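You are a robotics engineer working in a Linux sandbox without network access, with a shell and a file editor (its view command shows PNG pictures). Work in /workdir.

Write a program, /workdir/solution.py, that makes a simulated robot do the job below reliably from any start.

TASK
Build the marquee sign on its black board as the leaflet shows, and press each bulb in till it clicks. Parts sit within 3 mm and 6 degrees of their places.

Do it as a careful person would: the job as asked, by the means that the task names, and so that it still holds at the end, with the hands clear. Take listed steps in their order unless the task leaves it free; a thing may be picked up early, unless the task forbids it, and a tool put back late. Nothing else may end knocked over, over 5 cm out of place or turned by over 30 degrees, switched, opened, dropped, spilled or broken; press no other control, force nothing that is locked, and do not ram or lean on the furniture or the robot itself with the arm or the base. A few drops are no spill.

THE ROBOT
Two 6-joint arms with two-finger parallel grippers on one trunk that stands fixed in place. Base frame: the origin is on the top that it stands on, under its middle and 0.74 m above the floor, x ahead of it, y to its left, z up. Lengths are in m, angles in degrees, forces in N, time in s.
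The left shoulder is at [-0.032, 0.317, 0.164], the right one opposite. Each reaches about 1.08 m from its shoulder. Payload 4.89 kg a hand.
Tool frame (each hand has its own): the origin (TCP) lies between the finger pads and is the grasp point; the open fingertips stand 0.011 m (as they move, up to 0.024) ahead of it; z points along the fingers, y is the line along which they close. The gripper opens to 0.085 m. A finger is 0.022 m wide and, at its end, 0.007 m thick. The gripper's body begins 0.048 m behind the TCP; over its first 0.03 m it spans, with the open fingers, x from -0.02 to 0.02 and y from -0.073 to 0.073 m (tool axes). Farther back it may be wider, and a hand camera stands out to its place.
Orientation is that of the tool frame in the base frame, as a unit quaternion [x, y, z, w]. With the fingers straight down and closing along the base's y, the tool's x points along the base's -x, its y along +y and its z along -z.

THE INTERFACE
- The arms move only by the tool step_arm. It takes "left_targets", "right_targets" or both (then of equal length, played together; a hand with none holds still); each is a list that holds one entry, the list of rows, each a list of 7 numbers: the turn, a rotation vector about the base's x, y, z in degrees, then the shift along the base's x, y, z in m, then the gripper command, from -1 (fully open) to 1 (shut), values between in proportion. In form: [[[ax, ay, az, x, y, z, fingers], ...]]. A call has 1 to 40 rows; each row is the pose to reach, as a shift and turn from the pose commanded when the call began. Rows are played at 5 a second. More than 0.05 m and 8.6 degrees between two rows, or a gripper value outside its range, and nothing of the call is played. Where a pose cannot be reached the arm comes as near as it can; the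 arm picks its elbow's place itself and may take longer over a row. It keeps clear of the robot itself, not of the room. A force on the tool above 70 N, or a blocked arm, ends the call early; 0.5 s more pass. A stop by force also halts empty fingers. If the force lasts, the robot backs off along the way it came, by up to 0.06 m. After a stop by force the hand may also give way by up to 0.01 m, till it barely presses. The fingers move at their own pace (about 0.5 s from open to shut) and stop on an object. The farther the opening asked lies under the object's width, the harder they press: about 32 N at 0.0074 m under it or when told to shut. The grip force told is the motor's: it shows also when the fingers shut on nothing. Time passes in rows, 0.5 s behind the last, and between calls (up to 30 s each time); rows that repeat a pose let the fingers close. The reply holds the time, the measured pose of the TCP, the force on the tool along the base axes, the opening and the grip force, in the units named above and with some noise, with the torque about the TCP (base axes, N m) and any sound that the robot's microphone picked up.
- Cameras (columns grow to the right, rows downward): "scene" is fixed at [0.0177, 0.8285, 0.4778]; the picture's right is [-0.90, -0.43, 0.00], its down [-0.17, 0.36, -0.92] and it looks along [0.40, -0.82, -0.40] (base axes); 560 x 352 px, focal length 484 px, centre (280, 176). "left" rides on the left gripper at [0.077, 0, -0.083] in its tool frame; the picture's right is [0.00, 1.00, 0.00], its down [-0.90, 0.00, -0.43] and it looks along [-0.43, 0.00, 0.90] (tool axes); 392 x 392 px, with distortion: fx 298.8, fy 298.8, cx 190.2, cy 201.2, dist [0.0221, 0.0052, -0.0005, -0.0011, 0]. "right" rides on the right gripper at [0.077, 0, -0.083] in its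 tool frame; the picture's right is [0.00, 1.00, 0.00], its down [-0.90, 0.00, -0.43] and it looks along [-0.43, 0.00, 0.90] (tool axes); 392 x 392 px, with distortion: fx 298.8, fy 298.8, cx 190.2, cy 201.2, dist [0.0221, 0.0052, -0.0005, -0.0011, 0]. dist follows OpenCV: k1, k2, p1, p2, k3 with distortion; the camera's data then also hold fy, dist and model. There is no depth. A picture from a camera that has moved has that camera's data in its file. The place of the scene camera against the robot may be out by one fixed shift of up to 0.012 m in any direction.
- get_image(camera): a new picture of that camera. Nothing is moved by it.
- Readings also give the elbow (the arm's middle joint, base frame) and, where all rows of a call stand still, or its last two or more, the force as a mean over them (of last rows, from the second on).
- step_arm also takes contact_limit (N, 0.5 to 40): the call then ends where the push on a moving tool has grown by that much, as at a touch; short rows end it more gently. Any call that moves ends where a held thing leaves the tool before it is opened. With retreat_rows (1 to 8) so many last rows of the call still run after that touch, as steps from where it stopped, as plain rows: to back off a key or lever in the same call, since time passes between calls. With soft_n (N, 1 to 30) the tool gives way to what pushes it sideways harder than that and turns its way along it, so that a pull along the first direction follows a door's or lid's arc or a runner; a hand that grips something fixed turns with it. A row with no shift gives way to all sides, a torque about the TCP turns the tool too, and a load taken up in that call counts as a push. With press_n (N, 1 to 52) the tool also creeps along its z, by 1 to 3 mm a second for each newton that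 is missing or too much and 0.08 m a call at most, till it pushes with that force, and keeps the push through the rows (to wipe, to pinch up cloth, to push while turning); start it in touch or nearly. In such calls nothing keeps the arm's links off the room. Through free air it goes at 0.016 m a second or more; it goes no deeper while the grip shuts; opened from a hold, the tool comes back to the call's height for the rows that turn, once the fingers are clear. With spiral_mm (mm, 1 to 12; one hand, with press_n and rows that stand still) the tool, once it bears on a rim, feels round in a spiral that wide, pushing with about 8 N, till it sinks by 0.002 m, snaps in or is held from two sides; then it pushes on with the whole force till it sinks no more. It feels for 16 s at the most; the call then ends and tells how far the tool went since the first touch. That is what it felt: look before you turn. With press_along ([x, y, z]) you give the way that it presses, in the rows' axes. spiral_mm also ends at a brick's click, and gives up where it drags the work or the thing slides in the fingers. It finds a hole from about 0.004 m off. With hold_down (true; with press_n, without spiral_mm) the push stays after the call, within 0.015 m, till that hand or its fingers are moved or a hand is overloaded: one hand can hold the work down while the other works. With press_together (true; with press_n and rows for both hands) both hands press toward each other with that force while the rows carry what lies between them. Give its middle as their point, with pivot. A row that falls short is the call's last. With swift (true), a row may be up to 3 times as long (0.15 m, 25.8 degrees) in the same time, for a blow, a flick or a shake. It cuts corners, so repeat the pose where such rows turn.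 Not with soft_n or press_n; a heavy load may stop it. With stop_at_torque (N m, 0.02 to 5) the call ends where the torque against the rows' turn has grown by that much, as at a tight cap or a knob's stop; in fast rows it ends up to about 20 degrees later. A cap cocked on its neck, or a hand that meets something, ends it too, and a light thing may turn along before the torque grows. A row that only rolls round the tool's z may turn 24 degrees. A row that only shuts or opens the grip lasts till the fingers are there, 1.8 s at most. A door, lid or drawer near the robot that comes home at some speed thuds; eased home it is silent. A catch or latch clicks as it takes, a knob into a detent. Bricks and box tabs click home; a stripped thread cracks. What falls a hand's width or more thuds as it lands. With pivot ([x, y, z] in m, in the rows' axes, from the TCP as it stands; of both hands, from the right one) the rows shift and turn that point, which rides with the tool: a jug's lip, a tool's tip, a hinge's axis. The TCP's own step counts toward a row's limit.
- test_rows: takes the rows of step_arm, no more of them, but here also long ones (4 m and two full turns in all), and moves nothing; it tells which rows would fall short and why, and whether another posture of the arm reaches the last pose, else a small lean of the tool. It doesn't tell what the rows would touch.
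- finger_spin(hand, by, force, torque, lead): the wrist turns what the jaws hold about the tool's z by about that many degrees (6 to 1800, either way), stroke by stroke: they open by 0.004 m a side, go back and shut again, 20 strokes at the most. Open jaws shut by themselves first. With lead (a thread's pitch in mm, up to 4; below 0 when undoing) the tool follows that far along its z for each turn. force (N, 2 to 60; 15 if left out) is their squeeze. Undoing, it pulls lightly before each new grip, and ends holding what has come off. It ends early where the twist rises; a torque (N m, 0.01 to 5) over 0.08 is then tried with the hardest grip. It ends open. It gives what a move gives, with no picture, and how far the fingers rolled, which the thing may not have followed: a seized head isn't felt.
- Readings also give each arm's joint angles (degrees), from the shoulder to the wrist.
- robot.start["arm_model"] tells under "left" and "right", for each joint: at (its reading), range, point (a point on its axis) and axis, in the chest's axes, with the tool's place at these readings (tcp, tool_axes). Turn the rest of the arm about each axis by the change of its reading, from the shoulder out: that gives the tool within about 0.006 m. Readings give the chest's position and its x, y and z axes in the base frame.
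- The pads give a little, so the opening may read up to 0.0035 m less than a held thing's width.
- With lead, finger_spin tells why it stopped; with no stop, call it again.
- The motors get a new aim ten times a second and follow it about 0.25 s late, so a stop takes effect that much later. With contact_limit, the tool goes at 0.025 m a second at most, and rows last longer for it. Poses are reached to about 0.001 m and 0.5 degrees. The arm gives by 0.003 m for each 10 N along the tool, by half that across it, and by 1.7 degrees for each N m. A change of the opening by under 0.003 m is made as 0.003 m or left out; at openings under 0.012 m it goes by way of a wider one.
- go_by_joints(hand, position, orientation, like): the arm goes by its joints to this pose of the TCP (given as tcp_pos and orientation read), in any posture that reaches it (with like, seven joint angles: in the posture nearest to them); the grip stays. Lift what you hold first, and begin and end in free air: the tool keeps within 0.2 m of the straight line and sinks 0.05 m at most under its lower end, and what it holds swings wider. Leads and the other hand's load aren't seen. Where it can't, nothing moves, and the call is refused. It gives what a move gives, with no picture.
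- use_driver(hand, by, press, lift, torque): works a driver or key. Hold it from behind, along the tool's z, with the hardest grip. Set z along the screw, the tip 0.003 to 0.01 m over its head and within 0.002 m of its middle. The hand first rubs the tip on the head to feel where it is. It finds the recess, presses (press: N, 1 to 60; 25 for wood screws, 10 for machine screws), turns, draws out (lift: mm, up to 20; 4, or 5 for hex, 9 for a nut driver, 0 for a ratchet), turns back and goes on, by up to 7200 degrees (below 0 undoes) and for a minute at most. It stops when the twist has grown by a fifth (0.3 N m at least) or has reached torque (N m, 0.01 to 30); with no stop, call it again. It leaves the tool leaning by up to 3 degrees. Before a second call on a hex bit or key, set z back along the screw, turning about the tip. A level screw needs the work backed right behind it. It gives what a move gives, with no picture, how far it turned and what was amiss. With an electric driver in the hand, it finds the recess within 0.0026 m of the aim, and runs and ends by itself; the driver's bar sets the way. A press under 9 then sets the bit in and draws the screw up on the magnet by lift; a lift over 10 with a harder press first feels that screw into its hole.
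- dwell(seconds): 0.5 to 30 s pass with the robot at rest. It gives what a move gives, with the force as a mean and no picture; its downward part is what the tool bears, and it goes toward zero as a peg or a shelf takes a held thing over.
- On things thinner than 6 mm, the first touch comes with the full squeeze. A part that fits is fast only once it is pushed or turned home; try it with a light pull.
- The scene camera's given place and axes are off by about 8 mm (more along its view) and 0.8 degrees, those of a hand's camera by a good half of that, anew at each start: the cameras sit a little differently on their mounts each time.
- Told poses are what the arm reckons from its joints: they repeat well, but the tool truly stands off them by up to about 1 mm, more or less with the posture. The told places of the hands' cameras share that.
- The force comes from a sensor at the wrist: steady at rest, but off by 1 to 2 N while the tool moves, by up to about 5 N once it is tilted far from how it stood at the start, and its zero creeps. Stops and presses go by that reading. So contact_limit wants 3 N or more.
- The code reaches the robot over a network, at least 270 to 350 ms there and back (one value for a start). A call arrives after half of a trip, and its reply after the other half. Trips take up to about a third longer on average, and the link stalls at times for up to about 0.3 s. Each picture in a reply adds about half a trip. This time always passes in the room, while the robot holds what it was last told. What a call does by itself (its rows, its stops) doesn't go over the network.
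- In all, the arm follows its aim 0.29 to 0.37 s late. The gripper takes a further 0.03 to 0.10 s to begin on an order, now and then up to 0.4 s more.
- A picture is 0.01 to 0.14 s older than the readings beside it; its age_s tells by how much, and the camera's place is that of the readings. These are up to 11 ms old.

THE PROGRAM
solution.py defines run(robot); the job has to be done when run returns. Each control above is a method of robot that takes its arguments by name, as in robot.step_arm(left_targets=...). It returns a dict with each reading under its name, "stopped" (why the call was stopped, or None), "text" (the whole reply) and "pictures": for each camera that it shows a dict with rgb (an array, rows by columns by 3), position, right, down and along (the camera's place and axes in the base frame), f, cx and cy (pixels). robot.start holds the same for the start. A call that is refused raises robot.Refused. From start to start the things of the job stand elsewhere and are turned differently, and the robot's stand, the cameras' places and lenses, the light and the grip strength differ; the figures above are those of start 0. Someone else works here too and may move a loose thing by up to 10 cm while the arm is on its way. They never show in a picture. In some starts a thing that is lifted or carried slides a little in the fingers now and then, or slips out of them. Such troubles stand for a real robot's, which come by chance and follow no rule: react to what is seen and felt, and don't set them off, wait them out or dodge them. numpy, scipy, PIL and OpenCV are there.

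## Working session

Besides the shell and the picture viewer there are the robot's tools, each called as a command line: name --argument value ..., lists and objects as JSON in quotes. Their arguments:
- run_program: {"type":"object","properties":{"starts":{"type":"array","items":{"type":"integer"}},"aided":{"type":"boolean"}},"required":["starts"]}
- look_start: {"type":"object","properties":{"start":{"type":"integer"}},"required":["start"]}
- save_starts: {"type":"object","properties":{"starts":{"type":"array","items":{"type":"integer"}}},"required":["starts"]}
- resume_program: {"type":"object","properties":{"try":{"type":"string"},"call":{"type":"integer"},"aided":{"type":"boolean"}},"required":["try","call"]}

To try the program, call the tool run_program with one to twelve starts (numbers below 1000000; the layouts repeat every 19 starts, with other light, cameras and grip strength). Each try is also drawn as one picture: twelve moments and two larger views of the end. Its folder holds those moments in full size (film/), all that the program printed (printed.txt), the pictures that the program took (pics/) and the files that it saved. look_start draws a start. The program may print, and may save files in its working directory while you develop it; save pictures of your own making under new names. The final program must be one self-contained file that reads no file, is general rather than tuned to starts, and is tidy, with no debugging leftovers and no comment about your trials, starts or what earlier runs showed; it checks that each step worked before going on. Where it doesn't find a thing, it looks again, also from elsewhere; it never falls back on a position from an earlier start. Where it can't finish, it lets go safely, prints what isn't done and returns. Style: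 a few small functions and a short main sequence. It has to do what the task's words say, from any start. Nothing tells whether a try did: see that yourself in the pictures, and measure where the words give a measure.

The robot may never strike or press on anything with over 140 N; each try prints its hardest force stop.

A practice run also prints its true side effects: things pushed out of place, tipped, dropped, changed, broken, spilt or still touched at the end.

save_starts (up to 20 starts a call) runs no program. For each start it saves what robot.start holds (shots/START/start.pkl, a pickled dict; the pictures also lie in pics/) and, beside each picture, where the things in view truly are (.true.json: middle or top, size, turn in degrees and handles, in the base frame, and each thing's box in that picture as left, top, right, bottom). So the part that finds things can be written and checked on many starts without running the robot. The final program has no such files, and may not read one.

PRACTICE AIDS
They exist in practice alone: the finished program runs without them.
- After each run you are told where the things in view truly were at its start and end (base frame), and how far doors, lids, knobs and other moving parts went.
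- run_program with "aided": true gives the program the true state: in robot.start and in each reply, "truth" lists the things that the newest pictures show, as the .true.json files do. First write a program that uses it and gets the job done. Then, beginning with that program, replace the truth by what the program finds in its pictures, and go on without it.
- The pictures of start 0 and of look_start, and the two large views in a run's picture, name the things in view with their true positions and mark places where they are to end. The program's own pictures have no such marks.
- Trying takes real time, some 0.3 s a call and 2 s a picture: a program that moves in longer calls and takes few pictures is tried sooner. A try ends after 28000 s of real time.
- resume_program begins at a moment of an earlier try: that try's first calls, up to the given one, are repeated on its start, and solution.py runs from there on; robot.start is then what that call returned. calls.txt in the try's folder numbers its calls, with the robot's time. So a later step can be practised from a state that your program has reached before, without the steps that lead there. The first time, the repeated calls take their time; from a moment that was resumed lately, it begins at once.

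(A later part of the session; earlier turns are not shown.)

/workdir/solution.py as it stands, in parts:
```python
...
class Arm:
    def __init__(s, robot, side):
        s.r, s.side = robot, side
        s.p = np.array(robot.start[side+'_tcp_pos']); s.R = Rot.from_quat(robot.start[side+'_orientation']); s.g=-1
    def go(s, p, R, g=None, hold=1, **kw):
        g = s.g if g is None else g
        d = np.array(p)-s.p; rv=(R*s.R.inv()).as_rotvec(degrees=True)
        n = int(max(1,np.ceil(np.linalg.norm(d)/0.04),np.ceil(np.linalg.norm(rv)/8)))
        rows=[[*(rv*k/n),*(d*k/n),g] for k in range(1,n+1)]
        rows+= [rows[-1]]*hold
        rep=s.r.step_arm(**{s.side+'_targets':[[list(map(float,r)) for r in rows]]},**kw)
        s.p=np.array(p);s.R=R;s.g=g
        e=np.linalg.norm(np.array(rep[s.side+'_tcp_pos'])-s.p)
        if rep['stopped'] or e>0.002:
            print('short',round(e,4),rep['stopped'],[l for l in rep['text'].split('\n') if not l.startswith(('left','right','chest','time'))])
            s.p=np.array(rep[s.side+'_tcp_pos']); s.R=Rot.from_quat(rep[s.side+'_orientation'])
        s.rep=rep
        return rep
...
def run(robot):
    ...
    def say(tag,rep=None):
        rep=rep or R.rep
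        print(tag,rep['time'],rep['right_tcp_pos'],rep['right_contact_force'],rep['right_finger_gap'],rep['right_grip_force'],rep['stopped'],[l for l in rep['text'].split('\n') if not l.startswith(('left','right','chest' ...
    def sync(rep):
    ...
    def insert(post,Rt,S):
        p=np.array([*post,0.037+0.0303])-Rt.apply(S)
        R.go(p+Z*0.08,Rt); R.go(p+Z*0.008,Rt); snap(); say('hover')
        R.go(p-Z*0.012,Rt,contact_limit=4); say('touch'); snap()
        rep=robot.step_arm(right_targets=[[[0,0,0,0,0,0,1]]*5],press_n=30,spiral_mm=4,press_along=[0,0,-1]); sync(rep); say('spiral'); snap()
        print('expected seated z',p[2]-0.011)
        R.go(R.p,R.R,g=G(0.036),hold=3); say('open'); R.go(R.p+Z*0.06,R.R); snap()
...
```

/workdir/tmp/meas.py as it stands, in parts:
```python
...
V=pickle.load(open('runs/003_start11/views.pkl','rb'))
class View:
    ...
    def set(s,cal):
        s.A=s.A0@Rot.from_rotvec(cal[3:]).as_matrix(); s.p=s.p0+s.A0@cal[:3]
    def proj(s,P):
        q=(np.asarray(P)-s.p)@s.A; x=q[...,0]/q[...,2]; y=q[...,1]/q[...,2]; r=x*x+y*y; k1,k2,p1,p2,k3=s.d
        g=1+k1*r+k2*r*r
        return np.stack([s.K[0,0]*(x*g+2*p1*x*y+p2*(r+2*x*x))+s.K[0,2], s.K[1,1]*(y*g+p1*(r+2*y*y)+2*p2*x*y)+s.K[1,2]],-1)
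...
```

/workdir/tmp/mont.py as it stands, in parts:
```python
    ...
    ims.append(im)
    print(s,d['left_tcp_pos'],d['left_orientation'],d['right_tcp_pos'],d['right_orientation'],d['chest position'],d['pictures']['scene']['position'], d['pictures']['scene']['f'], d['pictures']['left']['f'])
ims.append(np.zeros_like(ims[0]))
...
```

View /workdir/tmp/v.png

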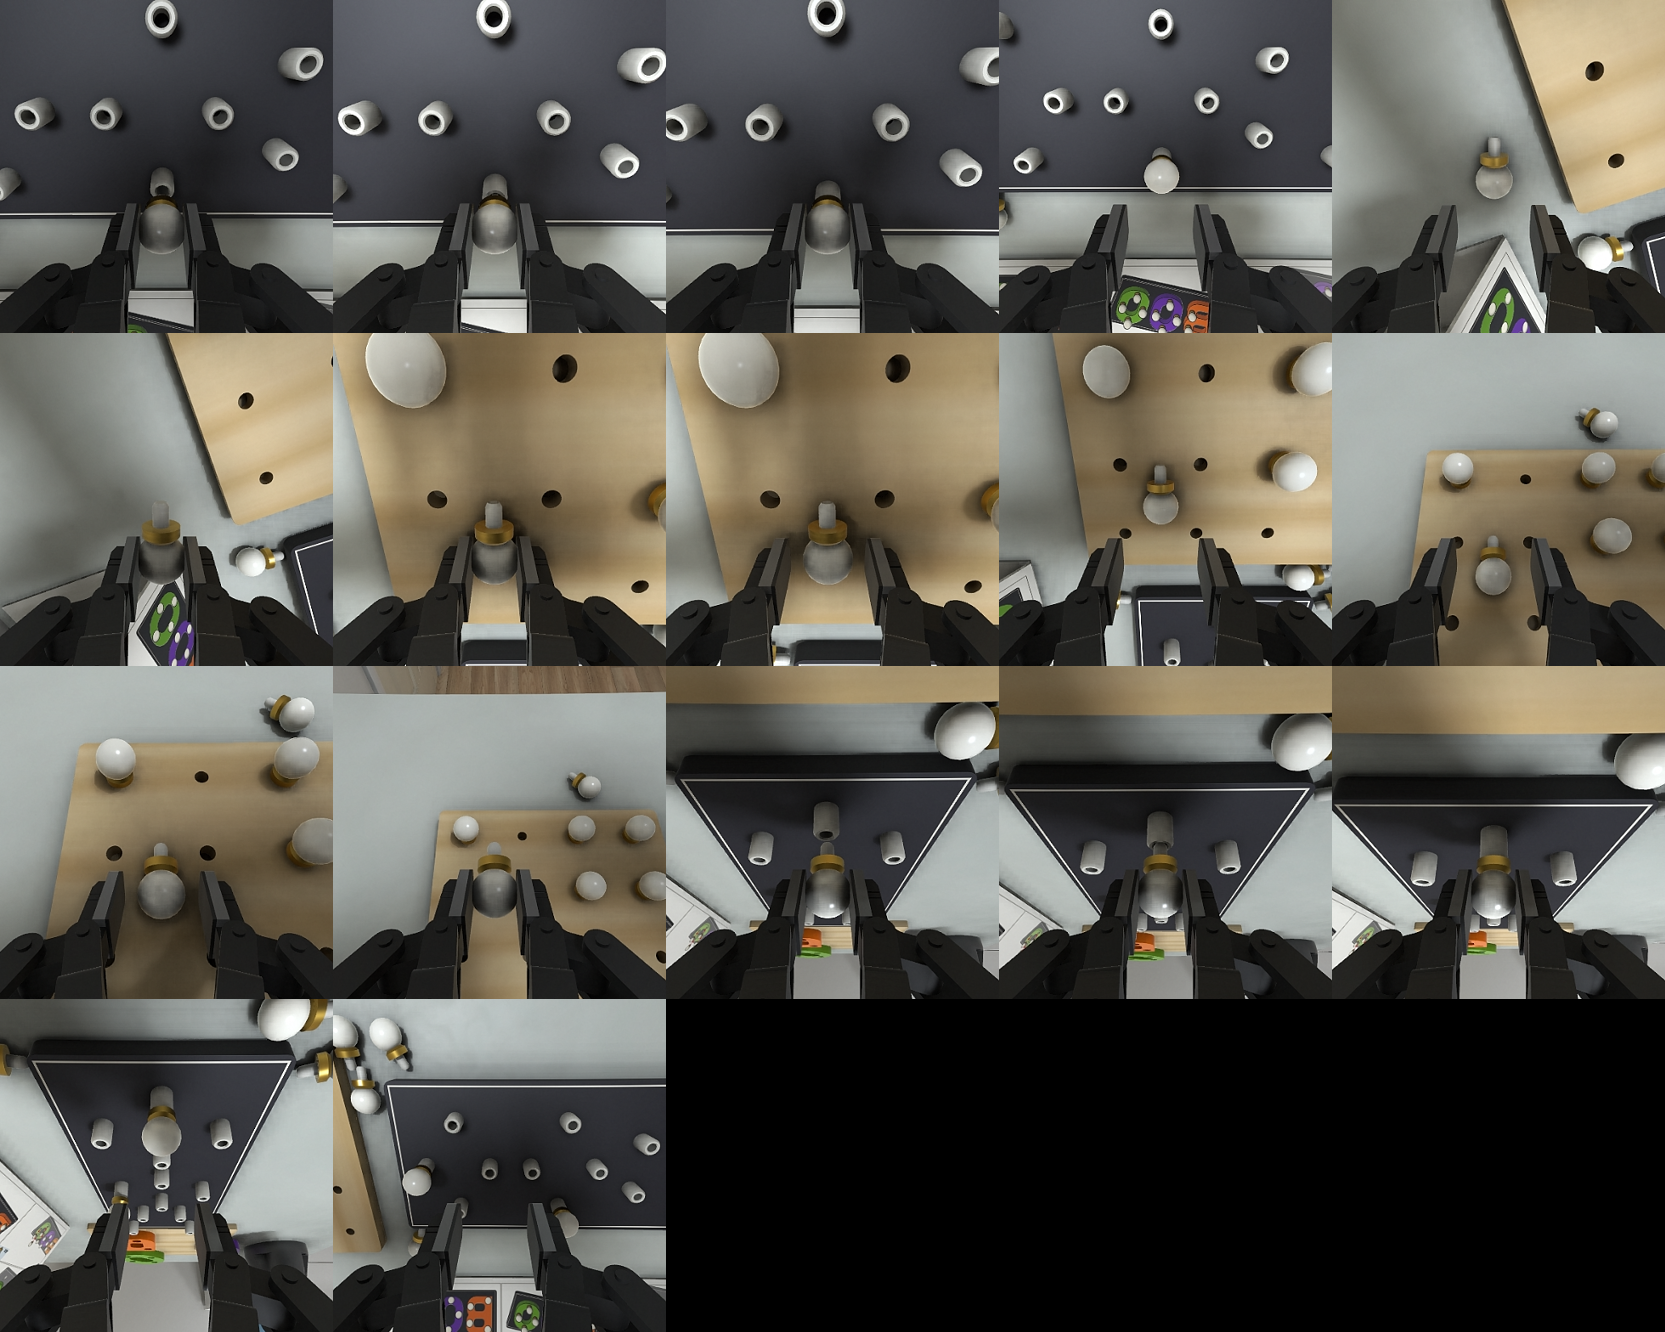

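```bash
cd /workdir; mkdir -p parts; cat > tmp/m3.py <<'E'
import sys; sys.path.insert(0,'tmp')
from meas import *
x=np.load('tmp/cal11.npy')
def vw(i):
    v=View(V[i]); v.set(x[:6] if v.side=='left' else x[6:12]); return v
# white line: ridge positions in several views for two heights
from scipy.optimize import least_squares
obs=[]
for i in list(range(11))+[16,17,18]:
    v=vw(i); g=v.rgb.mean(2)
    for side,(ax,sg) in enumerate(((0,1),(0,-1),(1,1),(1,-1))):
        for t in np.linspace(-0.9,0.9,13):
            rr=np.arange(-0.004,0.004,0.0001)
            P=np.zeros((len(rr),3)); P[:,2]=0.017
            if ax==0: P[:,0]=0.35+sg*(0.08+rr); P[:,1]=0.02+t*0.16
            else: P[:,1]=0.02+sg*(0.17+rr); P[:,0]=0.35+t*0.075
            uv=v.proj(P)
            if uv.min()<5 or uv.max()>386 or (uv[0,1]>250 and abs(uv[0,0]-190)>80): continue
            pr=map_coordinates(g,[uv[:,1],uv[:,0]],order=3); k=pr[10:60].argmax()+10
            if pr[k]>pr[:k].min()+40 and pr[k]>pr[k:].min()+30:
                h=(pr[k]+pr[:k].min())/2; w=(pr[max(0,k-20):k+20]>h).sum()*0.1
                obs.append((v.p.copy(),P[k],ax,sg,w,np.linalg.norm(v.p-P[k])))
def res(y):
    r=[]
    for c,P,ax,sg,_,_ in obs:
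        Q=c+(P-c)*(y[0]-c[2])/(P[2]-c[2]); r.append(sg*(Q[ax]-(0.35,0.02)[ax])-y[1+ax])
    return np.array(r)*1e3
s=least_squares(res,[0.017,0.08,0.17],loss='cauchy',f_scale=0.3,x_scale=1e-3); print(len(obs),s.x,np.median(abs(s.fun)),'width',np.median([o[4] for o in obs if o[5]<0.2]))
# leaflet from views 0 and 7
ims=[]
for i in (0,7):
    v=vw(i); U,S=np.meshgrid(np.arange(-0.22,0.22,0.0005),np.arange(0.11,-0.01,-0.0005)); a=np.radians(55); yw=np.radians(0)
    P=np.stack([0.626-0.0965+S*np.cos(a),0.024-U,S*np.sin(a)],-1); uv=v.proj(P).astype(np.float32)
    ims.append(cv2.remap(v.rgb,uv[...,0],uv[...,1],cv2.INTER_CUBIC))
V3=pickle.load(open('runs/002_start3/views.pkl','rb'))
for i in (2,5,8):
    v=View(V3[i]); P=np.stack([0.614-0.0965+S*np.cos(a),0.01-U,S*np.sin(a)],-1); uv=v.proj(P).astype(np.float32)
    ims.append(cv2.remap(v.rgb,uv[...,0],uv[...,1],cv2.INTER_CUBIC)*1.4)
im=np.clip(np.vstack(ims),0,255).astype(np.uint8).copy()
for k in range(5):
    for u in range(0,880,40):
        for s_ in range(20,240,40): cv2.circle(im,(u,s_+k*ims[0].shape[0]),1 if u!=440 else 3,(0,255,255),-1)
cv2.imwrite('tmp/v.png',im[:,:,::-1])
E
python3 tmp/m3.py; grep -l "parts board" shots/*/pics/*.true.json | head -3
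```

```text
407 [0.01637609 0.08012702 0.1700718 ] 0.22306695495181994 width 1.5
```

View /workdir/tmp/v.png

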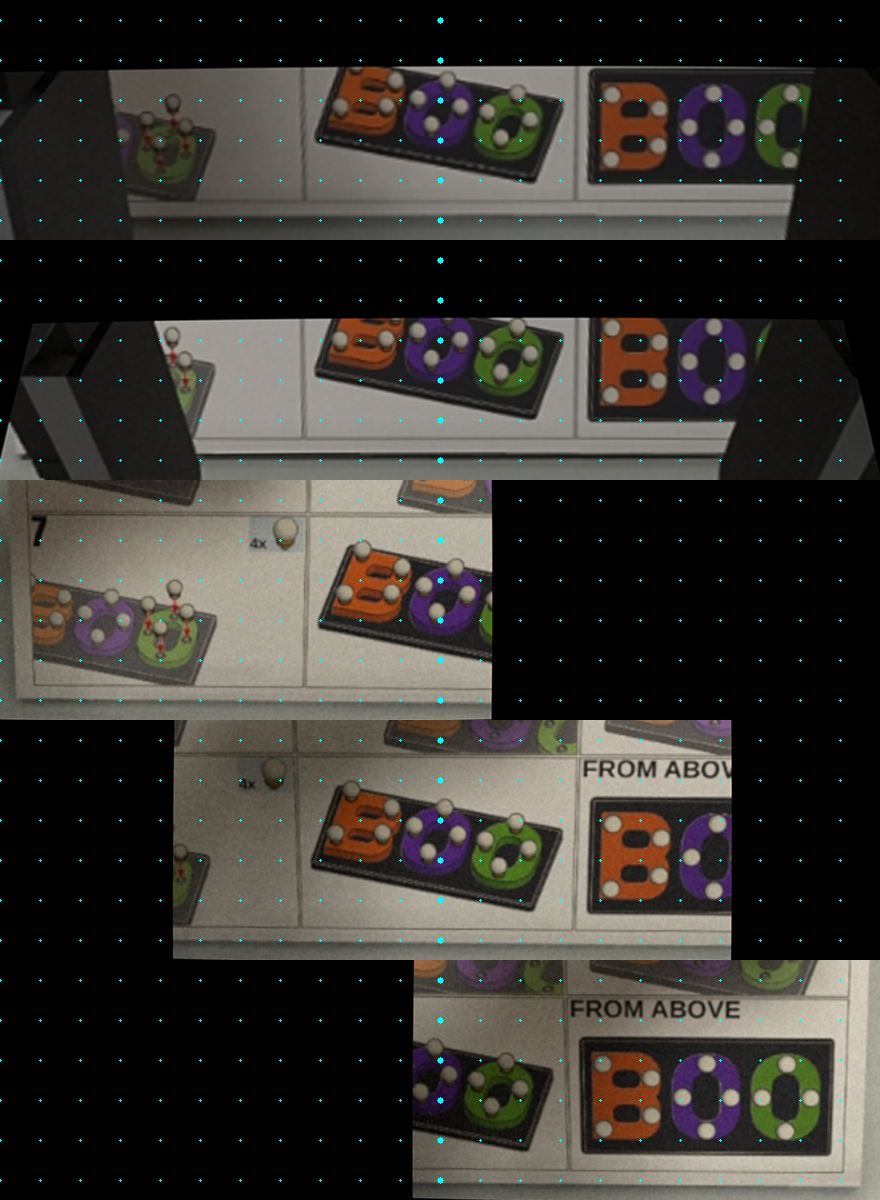

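```bash
cd /workdir; cat > parts/a_geom.py <<'E'
"""Build the marquee sign: the three letters onto the board's posts, then a bulb into each post.

Lengths are in metres, poses are 4 x 4 matrices in the base frame.
"""
import cv2
import numpy as np
from scipy.optimize import least_squares
from scipy.spatial.transform import Rotation


class Retry(Exception):
    """A step did not work; what it needs has to be looked at again."""


class GiveUp(Exception):
    """The job cannot be finished."""


# ---------------------------------------------------------------- poses

def frame(x=0.0, y=0.0, z=0.0, yaw=0.0, pitch=0.0):
    """The pose at x, y, z, turned about z and then about its own y (degrees)."""
    pose = np.eye(4)
    pose[:3, :3] = Rotation.from_euler("ZY", [yaw, pitch], degrees=True).as_matrix()
    pose[:3, 3] = x, y, z
    return pose


def offset(step):
    """The pose made of a shift and a rotation vector (radians)."""
    pose = frame(*step[:3])
    pose[:3, :3] = Rotation.from_rotvec(step[3:]).as_matrix()
    return pose


def put(pose, points):
    """Points of a pose's (or of several poses') own frame in the outer frame."""
    return points @ np.swapaxes(pose[..., :3, :3], -1, -2) + pose[..., None, :3, 3]


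def raised(pose, height):
    return frame(z=height) @ pose


def between(start, goal):
    """The shift and the rotation vector (degrees) from one pose to another, in base axes."""
    turn = Rotation.from_matrix(goal[:3, :3] @ start[:3, :3].T)
    return goal[:3, 3] - start[:3, 3], turn.as_rotvec(degrees=True)


def close_to(one, other, metres, degrees):
    shift, turn = between(one, other)
    return norm(shift) < metres and norm(turn) < degrees


def line(start, goal, metres=0.04, degrees=7.0):
    """Poses in small steps on the straight way to the goal."""
    shift, turn = between(start, goal)
    count = 1 + int(max(norm(shift) / metres, norm(turn) / degrees))
    poses = np.array([offset([0, 0, 0, *np.radians(turn) * (k + 1) / count]) @ start for k in range(count)])
    poses[:, :3, 3] = start[:3, 3] + np.outer(np.arange(1, count + 1) / count, shift)
    return poses


def norm(vectors):
    return np.linalg.norm(vectors, axis=-1)


def unit(vectors):
    return vectors / (norm(vectors)[..., None] + 1e-12)


inverse = np.linalg.inv
UP = np.array([0.0, 0.0, 1.0])
DOWN = frame(pitch=180)


# ---------------------------------------------------------------- the parts

# Weights of red, green and blue that bring a colour out, and the share of the brightness it then has.
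COLOURS = {
    "orange": ((1.0, -1.25, 0.0), 0.3),
    "purple": ((0.0, -1.0, 1.0), 0.45),
    "green": ((-0.556, 1.0, -0.444), 0.35),
    "wood": ((1.0, 0.0, -1.0), 0.25),
    "brass": ((0.0, 0.69, -1.0), 0.2),
    "white": ((0.33, 0.33, 0.33), None),
    "black": ((-0.33, -0.33, -0.33), None),
    "any": ((0.0, 0.0, 0.0), None),
}


class Shape:
    """A flat patch of one colour, made of rounded boxes (x, y, half length, half width, radius)."""

    def __init__(self, colour, solids, cuts=(), z=0.0, spacing=0.004):
        self.colour, self.solids, self.cuts = colour, solids, cuts
        self.half = np.max([(abs(x) + hx, abs(y) + hy) for x, y, hx, hy, _ in solids], axis=0)
        self.edges = self.trace(z, spacing)

    def distance(self, points):
        """How far points lie outside the patch; negative inside."""
        def box(x, y, half_x, half_y, radius):
            out = np.abs(points[..., :2] - (x, y)) - (half_x - radius, half_y - radius)
            return norm(np.maximum(out, 0)) + np.minimum(out.max(-1), 0) - radius
        return np.max([np.min([box(*b) for b in self.solids], axis=0), *(-box(*b) for b in self.cuts)], axis=0)

    def trace(self, z, spacing, pixel=0.00025):
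        """The outline as short segments that have the patch on their left."""
        xs, ys = (np.arange(-half - 0.001, half + 0.001, pixel) for half in self.half)
        inside = self.distance(np.dstack(np.meshgrid(xs, ys))) < pixel / 2
        edges = []
        for loop in cv2.findContours(inside.astype(np.uint8), cv2.RETR_LIST, cv2.CHAIN_APPROX_NONE)[0]:
            loop = np.c_[xs[loop[::-1, 0, 0]], ys[loop[::-1, 0, 1]], np.full(len(loop), z)]
            picks = np.linspace(0, len(loop), max(16, int(len(loop) * pixel / spacing)), endpoint=False)
            edges.append(loop[(picks.astype(int)[:, None] + (-3, 3)) % len(loop)])
        return np.concatenate(edges)


def disc(x, y, radius):
    return x, y, radius, radius, radius


PLATE = 0.018           # thickness of the board, the bulbs' rack and the letters
POST = 0.019            # height of the posts over the board
GLOBE = 0.0128          # radius of a bulb's globe
COLLAR = 0.0183         # from the globe's middle to the collar's underside
STEM = 0.030            # from the globe's middle to the stem's tip
LYING = 82              # tilt of a bulb that lies on its side

# The letters in the leaflet's order, with their places along the board, their holes and outlines.
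PLACES = {"orange": -0.11, "purple": 0.0, "green": 0.11}
B_HOLES = [(-0.0335, 0.047), (-0.0335, -0.047), (0.0335, 0.027), (0.0335, -0.027)]
O_HOLES = [(-0.0335, 0.0), (0.0, 0.0485), (0.0, -0.0485), (0.0335, 0.0)]
HOLES = {"orange": B_HOLES, "purple": O_HOLES, "green": O_HOLES}
B_OUTLINE = ([(-0.01375, 0, 0.03375, 0.0625, 0)] + [(0, y, 0.0475, 0.0375, 0.033) for y in (-0.025, 0.025)],
             [(0, y, 0.020, 0.0135, 0.0105) for y in (-0.0253, 0.0253)] + [disc(*h, 0.0087) for h in B_HOLES])
O_OUTLINE = ([(0, 0, 0.0475, 0.0625, 0.044)],
             [(0, 0, 0.020, 0.0345, 0.019)] + [disc(*h, 0.0087) for h in O_HOLES])
POSTS = np.array([(PLACES[name] + x, y, POST) for name in PLACES for x, y in HOLES[name]])
RACK_HOLES = np.array([(x, y, 0.0) for x in (-0.087, -0.029, 0.029, 0.087) for y in (-0.058, 0.0, 0.058)])


class Part:
    """A flat part. Its frame lies in the middle of its top; it is searched for at the given height."""

    def __init__(self, name, height, patches, details=None, tips=False):
        self.name, self.height, self.patches = name, height, patches
        self.details = patches if details is None else details
        self.play = np.array([0.01, 0.01, 0.01, 0.2, 0.2, 0.1] if tips else [0.01, 0.01, 5e-4, 1e-3, 1e-3, 0.1])
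        self.pose = None

    def edges(self, eye):
        return [(shape.edges, shape.colour) for shape in self.details]

    def blocks(self):
        """The part as an obstacle: (pose of the top, half length, half width, radius) of each solid."""
        return [(self.pose @ frame(x, y), hx, hy, 0.0) for x, y, hx, hy, _ in self.patches[0].solids]


def make_letter(colour):
    outline = B_OUTLINE if HOLES[colour] is B_HOLES else O_OUTLINE
    return Part(colour, 0.03, [Shape(colour, *outline)], tips=True)


def make_board():
    slab = Shape("black", [(0, 0, 0.175, 0.085, 0.005)], spacing=0.012)
    border = Shape("white", [(0, 0, 0.1708, 0.0808, 0)], [(0, 0, 0.1692, 0.0792, 0)], spacing=0.008)
    posts = Shape("white", [disc(x, y, 0.0067) for x, y, _ in POSTS],
                  [disc(x, y, 0.0042) for x, y, _ in POSTS], z=POST)
    return Part("board", PLATE, [slab], [border, posts])


def make_rack():
    slab = Shape("wood", [(0, 0, 0.1195, 0.0895, 0.006)], spacing=0.006)
    holes = Shape("black", [disc(x, y, 0.0043) for x, y, _ in RACK_HOLES])
    return Part("rack", PLATE, [slab], [slab, holes])


class Leaflet(Part):
    """The leaflet on its stand, known by the coloured letters in its two last pictures."""

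    def __init__(self):
        pictures = {"orange": ((0.034, 0.036), (0.027, -0.097)), "purple": ((0.031, 0.0), (0.027, -0.1365)),
                    "green": ((0.027, -0.035), (0.027, -0.176))}
        patches = [Shape(colour, [(x, y, 0.013, 0.017, 0.008) for x, y in at]) for colour, at in pictures.items()]
        super().__init__("leaflet", 0.041, patches, [])

    def blocks(self):
        sheet = self.pose @ frame(z=-self.height, pitch=-55) @ frame(x=0.16)
        return [(sheet, 0.165, 0.21, 0.012)]


class Bulb:
    """A bulb. Its frame lies in the globe's middle, with z away from the stem."""
    name = "bulb"

    def __init__(self, pose):
        self.pose, self.tries = pose, 0
        self.upright = pose[2, 2] > 0.8
        # A lying bulb's own x points down: it shifts along y and z and turns about x.
        self.play = np.array([0.004, 0.004, 0.001, 0.01, 0.01, 1e-4] if self.upright
                             else [0.001, 0.006, 0.006, 0.3, 0.01, 1e-4])

    def edges(self, eye):
        """The outlines of globe, collar and stem that show from the eye's place."""
        sight = unit(eye)
        side = unit(np.cross(UP, sight + (1e-6, 0, 0)))
        front = np.cross(side, UP)

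        def arc(centre, radius, second, first_angle, last_angle, count):
            angles = np.radians(np.linspace(first_angle, last_angle, count)[:, None, None] + [[-0.5], [0.5]]
                                * np.sign([last_angle - first_angle]))
            return centre + radius * (np.cos(angles) * side + np.sin(angles) * second)

        def flanks(radius, top, bottom):
            heights = np.linspace(top, bottom, 5)[:, None, None] + [[-1e-4], [1e-4]]
            right = heights * UP + radius * side
            return np.concatenate([right, (right - 2 * radius * side)[:, ::-1]])

        def unhidden(edges):
            point, way = edges[:, 0], unit(eye - edges[:, 0])
            ahead = np.maximum(-(point * way).sum(1, keepdims=True), 0)
            return edges[norm(point + ahead * way) > GLOBE - 3e-4]

        shrink = GLOBE / norm(eye)
        limb = arc(sight * GLOBE * shrink, GLOBE * np.sqrt(1 - shrink ** 2), np.cross(sight, side), 0, 351, 40)
        collar = np.concatenate([arc(-COLLAR * UP, 0.0094, front * np.sign(eye[2] + COLLAR), 155, 25, 12),
                                 arc(-0.0106 * UP, 0.0073, front, 35, 145, 8), flanks(0.0094, -0.0143, -0.0175)])
        edges = [(limb[limb[:, 0, 2] > -0.009], "any"), (unhidden(collar), "brass")]
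        if abs(sight[2]) < 0.5 and not self.upright:
            edges.append((flanks(0.0037, -0.0225, -0.0265), "any"))
        return edges

    def blocks(self):
        balls = ((0.0, GLOBE), (0.016, 0.0098), (0.023, 0.004), (0.027, 0.004))
        return [(frame(*self.pose[:3, 3] - along * self.pose[:3, 2]), 0, 0, radius) for along, radius in balls]


E
cat > parts/b_vision.py <<'E'
# ---------------------------------------------------------------- seeing

class View:
    """One picture of a hand's camera, with the robot's own parts masked out."""

    def __init__(self, picture, arm, robot_balls):
        self.arm, self.tool = arm, arm.pose
        self.told = np.eye(4)
        self.told[:3] = np.array([picture[key] for key in ("right", "down", "along", "position")]).T
        self.focal = np.array([picture["f"], picture.get("fy", picture["f"])])
        self.centre = np.array([picture["cx"], picture["cy"]])
        self.distortion = np.array(picture.get("dist", np.zeros(5)))
        rgb = cv2.GaussianBlur(picture["rgb"].astype(np.float32), (0, 0), 0.6)
        if arm.cast is None:
            arm.cast = colour_cast(rgb)
        self.rgb = rgb / arm.cast
        self.light = np.percentile(self.rgb.mean(2), 80)
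        self.clear = self.mask(arm.gap, robot_balls)

    @property
    def pose(self):
        return self.told @ self.arm.mount

    def project(self, points, pose=None):
        """The pixels of points; far outside the picture for those behind or beside the camera."""
        pose = self.pose if pose is None else pose
        local = (points - pose[:3, 3]) @ pose[:3, :3]
        x, y = np.moveaxis(np.clip(local[..., :2] / np.maximum(local[..., 2:], 1e-6), -2, 2), -1, 0)
        k1, k2, p1, p2, k3 = self.distortion
        r2 = x * x + y * y
        gain = 1 + r2 * (k1 + r2 * (k2 + r2 * k3))
        return self.centre + self.focal * np.stack([x * gain + 2 * p1 * x * y + p2 * (r2 + 2 * x * x),
                                                    y * gain + p1 * (r2 + 2 * y * y) + 2 * p2 * x * y], -1)

    def on_level(self, pixel, height):
        """The point at that height which shows at the pixel."""
        matrix = np.array([[self.focal[0], 0, self.centre[0]], [0, self.focal[1], self.centre[1]], [0, 0, 1]])
        ray = self.pose[:3, :3] @ [*cv2.undistortPoints(np.array([[pixel]]), matrix, self.distortion)[0, 0], 1]
        return self.pose[:3, 3] + ray * (height - self.pose[2, 3]) / ray[2]

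    def mask(self, gap, robot_balls):
        clear = np.ones(self.rgb.shape[:2], np.float32)
        for finger in self.project(put(self.tool, finger_rings(gap))).round().astype(np.int32):
            for rings in zip(finger, finger[1:]):
                cv2.fillConvexPoly(clear, cv2.convexHull(np.concatenate(rings)), 0)
        depths = (robot_balls[:, :3] - self.pose[:3, 3]) @ self.pose[:3, 2]
        for (u, v), radius, depth in zip(self.project(robot_balls[:, :3]), robot_balls[:, 3], depths):
            if depth > 2 * radius:
                cv2.circle(clear, (int(u), int(v)), int(1.15 * self.focal[0] * radius / depth), 0, -1)
        return cv2.erode(clear, np.ones((7, 7)), borderType=cv2.BORDER_CONSTANT, borderValue=0)

    def shows(self, points):
        return sample(self.clear, self.project(points)) > 0.99

    def tint(self, colour):
        """For each pixel, from -1 to 1, whether it has that colour."""
        brightness = self.rgb.mean(2)
        if colour == "black":
            return np.clip((0.45 - brightness / self.light) / 0.1, -1, 1)
        weights, share = COLOURS[colour]
        return np.clip((self.rgb @ np.float32(weights) / (brightness + 0.05 * self.light) - share) / 0.1, -1, 1)


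def sample(image, pixels):
    flat = pixels.reshape(-1, pixels.shape[-2], 2).astype(np.float32)
    return cv2.remap(image, flat, None, cv2.INTER_LINEAR).reshape(pixels.shape[:-1] + image.shape[2:])


def colour_cast(rgb):
    """The camera's tint of what is grey."""
    pixels = rgb[rgb.mean(2) > np.median(rgb)]
    shares = pixels / pixels.mean(1, keepdims=True)
    greyness = np.ptp(shares, axis=1)
    return np.median(shares[greyness < max(0.25, np.percentile(greyness, 30))], axis=0)


def match_edges(view, thing, pose, reach):
    """Search across each edge of a thing for the edge in the picture, up to reach pixels away.

    Gives the edges' middles (in the thing's frame), their normals and the pixels found, and how plain each is.
    """
    outlines = thing.edges((inverse(pose) @ view.pose)[:3, 3])
    edges = np.concatenate([edges for edges, _ in outlines])
    weights = np.concatenate([np.tile(COLOURS[colour][0], (len(edges), 1)) for edges, colour in outlines])
    ends = view.project(put(pose, edges))
    middles, normals = ends.mean(1), unit(ends[:, 1] - ends[:, 0])[:, ::-1] * (-1, 1)
    steps = np.arange(-reach - 1, reach + 1.1, 0.5)
    profiles = sample(view.rgb, middles[:, None] + steps[:, None] * normals[:, None])
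    drops, steps = profiles[:, :-2] - profiles[:, 2:], steps[1:-1]
    slopes = np.where(weights.any(1)[:, None], np.einsum("nsc,nc->ns", drops, weights), norm(drops) / 1.7)
    peaks = (slopes[:, 1:-1] >= slopes[:, :-2]) & (slopes[:, 1:-1] > slopes[:, 2:])
    best = 1 + np.argmax(peaks * slopes[:, 1:-1] * np.exp(-0.5 * (steps[1:-1] / reach) ** 2), axis=1)
    before, top, after = (slopes[np.arange(len(best)), best + k] for k in (-1, 0, 1))
    found = steps[best] + 0.25 * np.clip((after - before) / np.maximum(2 * top - before - after, 1e-6), -1, 1)
    contrast = peaks.any(1) * top / (profiles.mean((1, 2)) + 0.25 * view.light)
    shown = sample(view.clear, middles) > 0.99
    plain = np.clip((contrast - 0.015) / 0.03, 0, 1)
    return edges.mean(1)[shown], normals[shown], (middles + found[:, None] * normals)[shown], plain[shown]


def fit(thing, start, views, play=None, reaches=(8, 5, 3, 2, 2)):
    """Move a thing from a rough pose until its edges lie on those in the views.

    The play is how far off the rough pose may be along and about the thing's own axes.
    Gives the pose, the share of the edges in view that fit, and their number.
    """
    play, state = thing.play if play is None else play, np.zeros(6)
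    for reach in reaches:
        matches = [match_edges(view, thing, start @ offset(state * play), reach) for view in views]
        plain = np.concatenate([match[3] for match in matches])

        def misses(trial):
            pose = start @ offset(trial * play)
            return np.concatenate([((view.project(put(pose, points)) - pixels) * normals).sum(1)
                                   for view, (points, normals, pixels, _) in zip(views, matches)])

        slopes = np.array([misses(state + 0.01 * axis) - misses(state) for axis in np.eye(6)]).T / 0.01
        for _ in range(4):
            miss = misses(state)
            weighted = slopes.T * plain / (1 + (miss / (0.25 * reach)) ** 2) / (0.4 * reach) ** 2
            state = state - np.linalg.solve(weighted @ slopes + np.eye(6), weighted @ miss + state)
    fitting = plain * (np.abs(misses(state)) < 0.9)
    return start @ offset(state * play), fitting.sum() / max(len(plain), 1), len(plain)


def locate(part, views, pixel=0.0025, band=0.015):
    """Where a part's patches best match the views as seen from above: (score, pose) for two opposite turns."""
    xs, ys = np.arange(-0.15, 0.95, pixel), np.arange(-0.9, 0.9, pixel)
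    table = np.dstack([*np.meshgrid(xs, ys), np.full((len(ys), len(xs)), part.height)])
    pixels = [view.project(table) for view in views]
    seen = [sample(view.clear, at) for view, at in zip(views, pixels)]
    maps = [sum(sample(view.tint(shape.colour), at) * clear for view, at, clear in zip(views, pixels, seen))
            / np.maximum(sum(seen), 1) for shape in part.patches]
    size = int((max(norm(shape.half) for shape in part.patches) + band) / pixel)
    square = np.dstack(np.meshgrid(*[np.arange(-size, size + 1) * pixel] * 2))
    distances = [shape.distance(square) for shape in part.patches]
    inner = [(-band < d) & (d < 0) for d in distances]
    outer = [(0 < d) & (d < band) for d in distances]
    stencils = [np.float32(i / i.sum() - o / o.sum()) / (2 * len(maps)) for i, o in zip(inner, outer)]
    peaks = []
    for yaw in range(0, 360, 3):
        turn = cv2.getRotationMatrix2D((size, size), -yaw, 1)
        score = sum(cv2.filter2D(np.float32(tint), -1, cv2.warpAffine(stencil, turn, stencil.shape),
                                 borderType=cv2.BORDER_CONSTANT) for tint, stencil in zip(maps, stencils))
        _, top, _, (column, row) = cv2.minMaxLoc(score)
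        peaks.append((top, frame(xs[column], ys[row], part.height, yaw)))
    best = max(peaks, key=lambda peak: peak[0])
    return best, max((peak for peak in peaks if peak[1][:2, 0] @ best[1][:2, 0] < 0), key=lambda peak: peak[0])


def recognise(part, views, play=None):
    """A part's pose from views that may show it anywhere, or None."""
    rough = [pose for score, pose in locate(part, views) if score > 0.4]
    if not rough or not part.details:
        return rough[0] if rough else None
    pose, share, count = max((fit(part, pose, views, play) for pose in rough), key=lambda result: result[1])
    return pose if share > 0.4 and count > 60 else None


def standing_bulbs(view, rack):
    """The bulbs that stand in the rack's holes."""
    wood, bulbs = view.tint("wood"), []
    for x, y, _ in RACK_HOLES:
        bulb = Bulb(rack @ frame(x, y, COLLAR))
        spots = put(bulb.pose, 0.008 * np.array([(1, 0, 0), (-1, 0, 0), (0, 1, 0), (0, -1, 0), (0, 0, 0)]))
        if view.shows(spots).all() and sample(wood, view.project(spots)).mean() < -0.2:
            pose, share, _ = fit(bulb, bulb.pose, [view], reaches=(4, 2, 2))
            if share > 0.5:
                bulbs.append(Bulb(pose))
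    return bulbs


def collar_spots(view):
    """The pixels at the middles of brass patches."""
    red, green, _ = np.moveaxis(view.rgb, -1, 0)
    brass = (view.tint("brass") > 0) & (green > 0.6 * red) & (green < 0.97 * red) & (view.clear > 0)
    _, _, stats, middles = cv2.connectedComponentsWithStats(brass.astype(np.uint8))
    return middles[1:][stats[1:, cv2.CC_STAT_AREA] >= 8]


def lying_bulb(view, collar):
    """The lying bulb that best fits a collar at that point: its share of fitting edges and the bulb."""
    bulbs = [Bulb(frame(*collar, yaw, LYING) @ frame(z=0.015)) for yaw in range(0, 360, 20)]
    bulbs.sort(key=lambda bulb: -fit(bulb, bulb.pose, [view], reaches=(3,))[1])
    pose, share, count = max((fit(bulb, bulb.pose, [view], reaches=(4, 3, 2, 2)) for bulb in bulbs[:3]),
                             key=lambda result: result[1])
    return share * min(count / 50, 1), Bulb(pose)


E
cat > parts/c_arm.py <<'E'
# ---------------------------------------------------------------- the arms

UPPER_ARM, FOREARM, SIDESTEP, WRIST, HAND = 0.425, 0.392, 0.134, 0.1, 0.242
CAMERA = frame(0.077, 0, -0.083, pitch=-25.5)       # in the tool frame, looking along its z
WIDE = 0.085
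NOTHING = np.zeros((0, 4))


def fingertip(gap):
    """How far the fingertips stand ahead of the TCP."""
    return 0.024 - 0.057 + np.sqrt(0.057 ** 2 - (gap / 2 - 0.006) ** 2)


def finger_rings(gap):
    """Points round both fingers in the tool frame, ring by ring from the tips back to the knuckles."""
    rings = ((0, 0.011, 0.007), (0.006, 0.011, 0.007), (0.008, 0.011, 0.013), (0.016, 0.011, 0.013),
             (0.024, 0.011, 0.013), (0.032, 0.012, 0.015), (0.042, 0.014, 0.03), (0.06, 0.02, 0.069 - gap / 2))
    return np.array([[[(x, side * (gap / 2 + y), fingertip(gap) - back)
                       for x in np.linspace(-half, half, 5) for y in (0, thickness)]
                      for back, half, thickness in rings] for side in (-1, 1)])


def hand_balls(gap):
    """Balls (x, y, z, radius) in the tool frame that cover fingers, gripper body and camera."""
    fingers = finger_rings(gap).reshape(-1, 3)
    body = [(0, y, -0.068, 0.026) for y in np.linspace(-0.052, 0.052, 5)] + [
        (0, 0, -0.115, 0.046), (-0.038, 0, -0.1, 0.03), (0.05, 0, -0.113, 0.018), (0.081, 0, -0.099, 0.032)]
    return np.vstack([np.c_[fingers, np.zeros(len(fingers))], body])


def put_balls(poses, balls):
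    points = put(poses, balls[:, :3])
    return np.concatenate([points, np.broadcast_to(balls[:, 3:], points.shape[:-1] + (1,))], -1)


def room_between(balls, others):
    """The least gap between two sets of balls."""
    balls, others = balls[..., :, None, :], others[..., None, :, :]
    return (norm(balls[..., :3] - others[..., :3]) - balls[..., 3] - others[..., 3]).min((-1, -2))


def room_over(balls, blocks):
    """The least gap between balls and blocks that reach down from their tops."""
    room = np.full(balls.shape[:-2], 1.0)
    for pose, half_x, half_y, radius in blocks:
        local = (balls[..., :3] - pose[:3, 3]) @ pose[:3, :3]
        local[..., :2] = np.abs(local[..., :2]) - (half_x, half_y)
        room = np.minimum(room, (norm(np.maximum(local, 0)) - radius - balls[..., 3]).min(-1))
    return room


class Arm:
    """One arm: its readings, its kinematics with the elbow up, and its moves."""

    def __init__(self, robot, side):
        self.robot, self.side = robot, side
        self.mirror = np.array([1, 1 if side == "right" else -1, 1])
        self.base = np.add(robot.start["arm_model"][side]["point"][0], robot.start["chest position"])
        self.mount, self.cast = np.eye(4), None       # what its camera's place and colours are off by
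        self.opening, self.load = WIDE, NOTHING       # the gap asked, and balls round what it holds
        self.read(robot.start)

    def read(self, reply):
        self.pose = frame(*reply[self.side + "_tcp_pos"])
        self.pose[:3, :3] = Rotation.from_quat(reply[self.side + "_orientation"]).as_matrix()
        self.gap = reply[self.side + "_finger_gap"]
        self.joints = self.solve(self.pose[None], limits=False)[0]
        return reply

    def solve(self, poses, limits=True):
        """Pan, lift, bend, wrist slope, lean and roll for tool poses; NaN where out of range."""
        x, z = poses[:, :3, 0] * self.mirror, poses[:, :3, 2] * self.mirror
        wrist = (poses[:, :3, 3] - self.base) * self.mirror - HAND * z
        with np.errstate(invalid="ignore"):
            pan = np.arctan2(wrist[:, 1], wrist[:, 0]) - np.arcsin(SIDESTEP / norm(wrist[:, :2]))
            pan = np.where(pan < -np.pi, pan + 2 * np.pi, pan)
            ahead = np.c_[np.cos(pan), np.sin(pan), 0 * pan]
            aside = np.cross(UP, ahead)
            link = unit(np.cross(z, aside))
            out, up = ((wrist - WRIST * link) * ahead).sum(1), wrist[:, 2] - WRIST * link[:, 2]
            bend = np.arccos((out ** 2 + up ** 2 - UPPER_ARM ** 2 - FOREARM ** 2) / (2 * UPPER_ARM * FOREARM))
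        lift = np.arctan2(out, up) - np.arctan2(FOREARM * np.sin(bend), UPPER_ARM + FOREARM * np.cos(bend))
        joints = np.c_[pan, lift, bend, np.arctan2((link * ahead).sum(1), link[:, 2]), np.arcsin((z * aside).sum(1)),
                       np.arctan2((z * np.cross(x, link)).sum(1), -(link * x).sum(1))]
        if limits:
            inside = (np.degrees(joints) > (-167, -90, 20, -20, -62, -169)) & (
                np.degrees(joints) < (167, 105, 160, 170, 62, 169))
            joints[~inside.all(1)] = np.nan
        return joints

    def posture(self, joints):
        """For joint values, the tool poses and balls that cover the arm's foot, its middle and its wrist."""
        pan, lift, bend, slope, lean, roll = joints.T[:, :, None]
        ahead = np.c_[np.cos(pan), np.sin(pan), 0 * pan]
        aside = np.cross(UP, ahead)
        elbow = UPPER_ARM * (np.sin(lift) * ahead + np.cos(lift) * UP)
        end = elbow + FOREARM * (np.sin(lift + bend) * ahead + np.cos(lift + bend) * UP)
        link = np.sin(slope) * ahead + np.cos(slope) * UP
        wrist = end + SIDESTEP * aside + WRIST * link
        z = np.cos(lean) * np.cross(aside, link) + np.sin(lean) * aside
        x = -np.cos(roll) * link - np.sin(roll) * np.cross(z, link)
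        poses = np.tile(np.eye(4), (len(joints), 1, 1))
        poses[:, :3] = np.stack([x * self.mirror, np.cross(z * self.mirror, x * self.mirror), z * self.mirror,
                                 (wrist + HAND * z) * self.mirror + self.base], -1)

        def tubes(*links):
            return np.concatenate([np.dstack([np.linspace(a, b, count, axis=1) * self.mirror + self.base,
                                              np.full((len(joints), count), radius)])
                                   for a, b, radius, count in links], axis=1)

        foot = tubes((0 * ahead - 0.13 * UP, 0 * ahead + 0.02 * UP, 0.064, 5), (0.04 * aside, 0.158 * aside, 0.062, 4),
                     (0.138 * aside, elbow + 0.138 * aside, 0.053, 12))
        middle = tubes((elbow + 0.147 * aside, elbow + 0.02 * aside, 0.06, 4), (elbow, end, 0.046, 11))
        hand = tubes((end - 0.013 * aside, end + SIDESTEP * aside, 0.043, 5), (wrist - 0.11 * link, wrist, 0.043, 4),
                     (wrist - 0.02 * z, wrist + 0.1 * z, 0.043, 4))
        return poses, foot, middle, hand

    def balls(self, joints):
        """Balls that cover the whole arm with its gripper and load."""
        poses, *links = self.posture(joints)
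        rough = np.vstack([hand_balls(WIDE)[-9:], [(0, y, -0.005, 0.035) for y in (-0.03, 0.03)], self.load])
        return np.concatenate([*links, put_balls(poses, rough)], axis=1)

    def room(self, poses, gap, blocks, load=NOTHING):
        """For tool poses, the gap that is left to the blocks and to the arm itself; -1 where out of reach."""
        joints = self.solve(poses)
        room, fine = np.full(len(poses), -1.0), ~np.isnan(joints[:, 0])
        _, foot, middle, wrist = self.posture(joints[fine])
        hand = put_balls(poses[fine], np.vstack([hand_balls(gap), load]))
        rough = np.concatenate([hand[:, :160:7], hand[:, 160:]], axis=1)
        own = np.minimum(room_between(np.concatenate([wrist, rough], 1), foot), room_between(rough, middle))
        room[fine] = np.minimum(room_over(np.concatenate([hand, wrist, middle], 1), blocks), own - 0.012)
        return room

    def follow(self, poses, opening=None, **options):
        """Go through tool poses, and stop where a call is stopped. Gives the last reply."""
        self.opening = self.opening if opening is None else opening
        fingers = float(np.clip(1 - 2 * self.opening / WIDE, -1, 1))
        for first in range(0, len(poses), 24):
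            steps = [between(self.pose, pose) for pose in poses[first:first + 24]]
            rows = [[*map(float, turn), *map(float, shift), fingers] for shift, turn in steps]
            reply = self.read(self.robot.step_arm(**{self.side + "_targets": [rows + rows[-1:]]}, **options))
            if reply["stopped"]:
                break
        return reply

    def go(self, goal, opening=None, **options):
        return self.follow(line(self.pose, goal), opening, **options)

    def set_fingers(self, opening):
        return self.follow([self.pose] * 3, opening)


E
cat > parts/d_bench.py <<'E'
# ---------------------------------------------------------------- the bench: what is where, and how to get there

FIXED = [(frame(), 9.0, 9.0, 0.0), (frame(z=1.5), 0.0, 0.0, 0.07)]      # the table and the robot's mast
LOOKOUTS = [(0.38, 0.3), (0.4, 0.0), (0.38, -0.3), (0.22, 0.15), (0.22, -0.15), (0.55, 0.15), (0.55, -0.15),
            (0.3, 0.55), (0.3, -0.55), (0.6, 0.45), (0.6, -0.45)]


class Bench:
    def __init__(self, robot):
        self.robot = robot
        self.arms = [Arm(robot, "left"), Arm(robot, "right")]
        self.active = self.arms[0]
        self.board, self.rack, self.leaflet = make_board(), make_rack(), Leaflet()
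        self.letters = [make_letter(colour) for colour in PLACES]
        self.bulbs = []           # those that are not in the sign yet
        self.mounted = []         # the letters on the board
        self.filled = []          # the posts with a bulb

    def other(self, arm):
        return self.arms[arm is self.arms[0]]

    def seat(self, post):
        """The pose of a bulb that is home in a post."""
        return self.board.pose @ frame(*POSTS[post] + COLLAR * UP)

    def blocks(self, but=None):
        """Everything that is in the way; until the leaflet is found, all that is as low as it."""
        if self.leaflet.pose is None:
            return FIXED + [(frame(z=0.28), 9.0, 9.0, 0.0)]
        loose = [letter for letter in self.letters if letter not in self.mounted]
        things = [self.leaflet, self.board, self.rack, *loose, *self.bulbs]
        blocks = FIXED + [block for thing in things if thing is not but and thing.pose is not None
                          for block in thing.blocks()]
        blocks += [(frame(*arm.base[:2]), 0.0, 0.0, 0.078) for arm in self.arms]
        if self.board.pose is not None:
            blocks += [(self.board.pose @ frame(PLACES[letter.name], 0, PLATE), 0.0475, 0.0625, 0.0)
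                       for letter in self.mounted if letter is not but]
            bare = range(4 * len(self.mounted) + 4 * (but in loose), len(POSTS))
            blocks += [(self.board.pose @ frame(*POSTS[post]), 0.007, 0.007, 0.0) for post in bare]
            blocks += [(self.seat(post), 0.0, 0.0, GLOBE) for post in self.filled]
        return blocks

    def route(self, arm, goal, others, below=0.0):
        """A free way up, across and down to a tool pose, or None. The hand may then sink by below."""
        blocks = self.blocks()
        for height in (0.0, 0.11, 0.15, 0.2, 0.26, 0.33, 0.4):
            first, last = (raised(pose, max(height - pose[2, 3], 0)) for pose in (arm.pose, goal))
            ends = np.array([arm.solve(first[None], limits=False)[0], arm.solve(last[None])[0]])
            if np.isnan(ends).any():
                continue
            fine = arm.posture(np.linspace(*ends, 200))[0]
            across = [first]
            for pose, following in zip(fine, fine[1:]):
                if not close_to(across[-1], following, 0.04, 7.0):
                    across.append(pose)
            across = np.array(across[1:] + [last])
            if arm.room(across, max(arm.opening, arm.gap), blocks, arm.load).min() < 0.012:
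                continue
            way = np.concatenate([line(arm.pose, first), across, line(last, goal)])
            joints = arm.solve(np.array([*way, raised(goal, -below)]), limits=False)
            if (room_between(arm.balls(joints), others) > 0.025).all():
                return way
        return None

    def rests(self, arm):
        """Poses in which an arm waits, turned further and further out of the other's way."""
        return arm.posture(np.radians([(pan, -8, 100, 90, 0, 0) for pan in (-25, -70, 0, -115, -160)]))[0]

    def travel(self, arm, goal, opening=None, below=0.0):
        """Take a hand to a pose, after making the other arm give way if need be."""
        other = self.other(arm)
        for rest in (None, *self.rests(other)):
            joints = other.joints[None] if rest is None else other.solve(rest[None])
            way = self.route(arm, goal, other.balls(joints)[0], below)
            if way is not None and rest is not None:
                retreat = self.route(other, rest, arm.balls(arm.joints[None])[0])
                way = None if retreat is None or other.follow(retreat)["stopped"] else way
            if way is not None:
                self.active = arm
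                if arm.follow(way, opening)["stopped"] or not close_to(arm.pose, goal, 0.005, 3):
                    raise Retry("the arm did not get there")
                return
        raise Retry("there is no free way")

    def look(self, arm):
        other = self.other(arm)
        body = np.vstack([other.balls(other.joints[None])[0], arm.posture(arm.joints[None])[1][0]])
        return View(self.robot.get_image(camera=arm.side)["pictures"][arm.side], arm, body)

    def look_at(self, point, distance, arms=None, lean=0, yaw=None):
        """Look at a point from above, with the empty hand that gets there most easily."""
        options, blocks = [], self.blocks()
        turns = [(y, p) for y in range(0, 360, 20) for p in (lean, lean + 12, lean - 12, lean + 25)]
        cameras = np.array([frame(*point, y, -p) @ DOWN @ frame(z=-distance) for y, p in turns])
        tools = cameras @ inverse(CAMERA)
        sights = put_balls(cameras, np.array([(0, 0, z, 0.02) for z in np.linspace(0.05, distance, 8)]))
        for arm in arms or [arm for arm in self.arms if not len(arm.load)]:
            joints = arm.solve(tools)
            free = (arm.room(tools, WIDE, blocks) > 0.015) & (room_between(sights, arm.posture(joints)[1]) > 0)
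            for (y, p), tool, q in zip(np.array(turns)[free], tools[free], joints[free]):
                wish = 0 if yaw is None else abs((y - yaw + 180) % 360 - 180) / 10
                effort = np.abs(q - arm.joints).max() + 4 * abs(norm(point[:2] - arm.base[:2]) - 0.4)
                options.append((wish + abs(p - lean) / 8 + effort + (arm is not self.active), arm, tool))
        for _, arm, tool in sorted(options, key=lambda option: option[0])[:4]:
            try:
                self.travel(arm, tool, WIDE)
                return self.look(arm)
            except Retry:
                continue
        raise Retry("there is no place to look from")

    def lookouts(self, distance, near=None):
        """Views of the whole table, one after the other, beginning near a point."""
        spots = LOOKOUTS if near is None else [near[:2], *sorted(LOOKOUTS, key=lambda s: norm(s - near[:2]))]
        for spot in spots:
            try:
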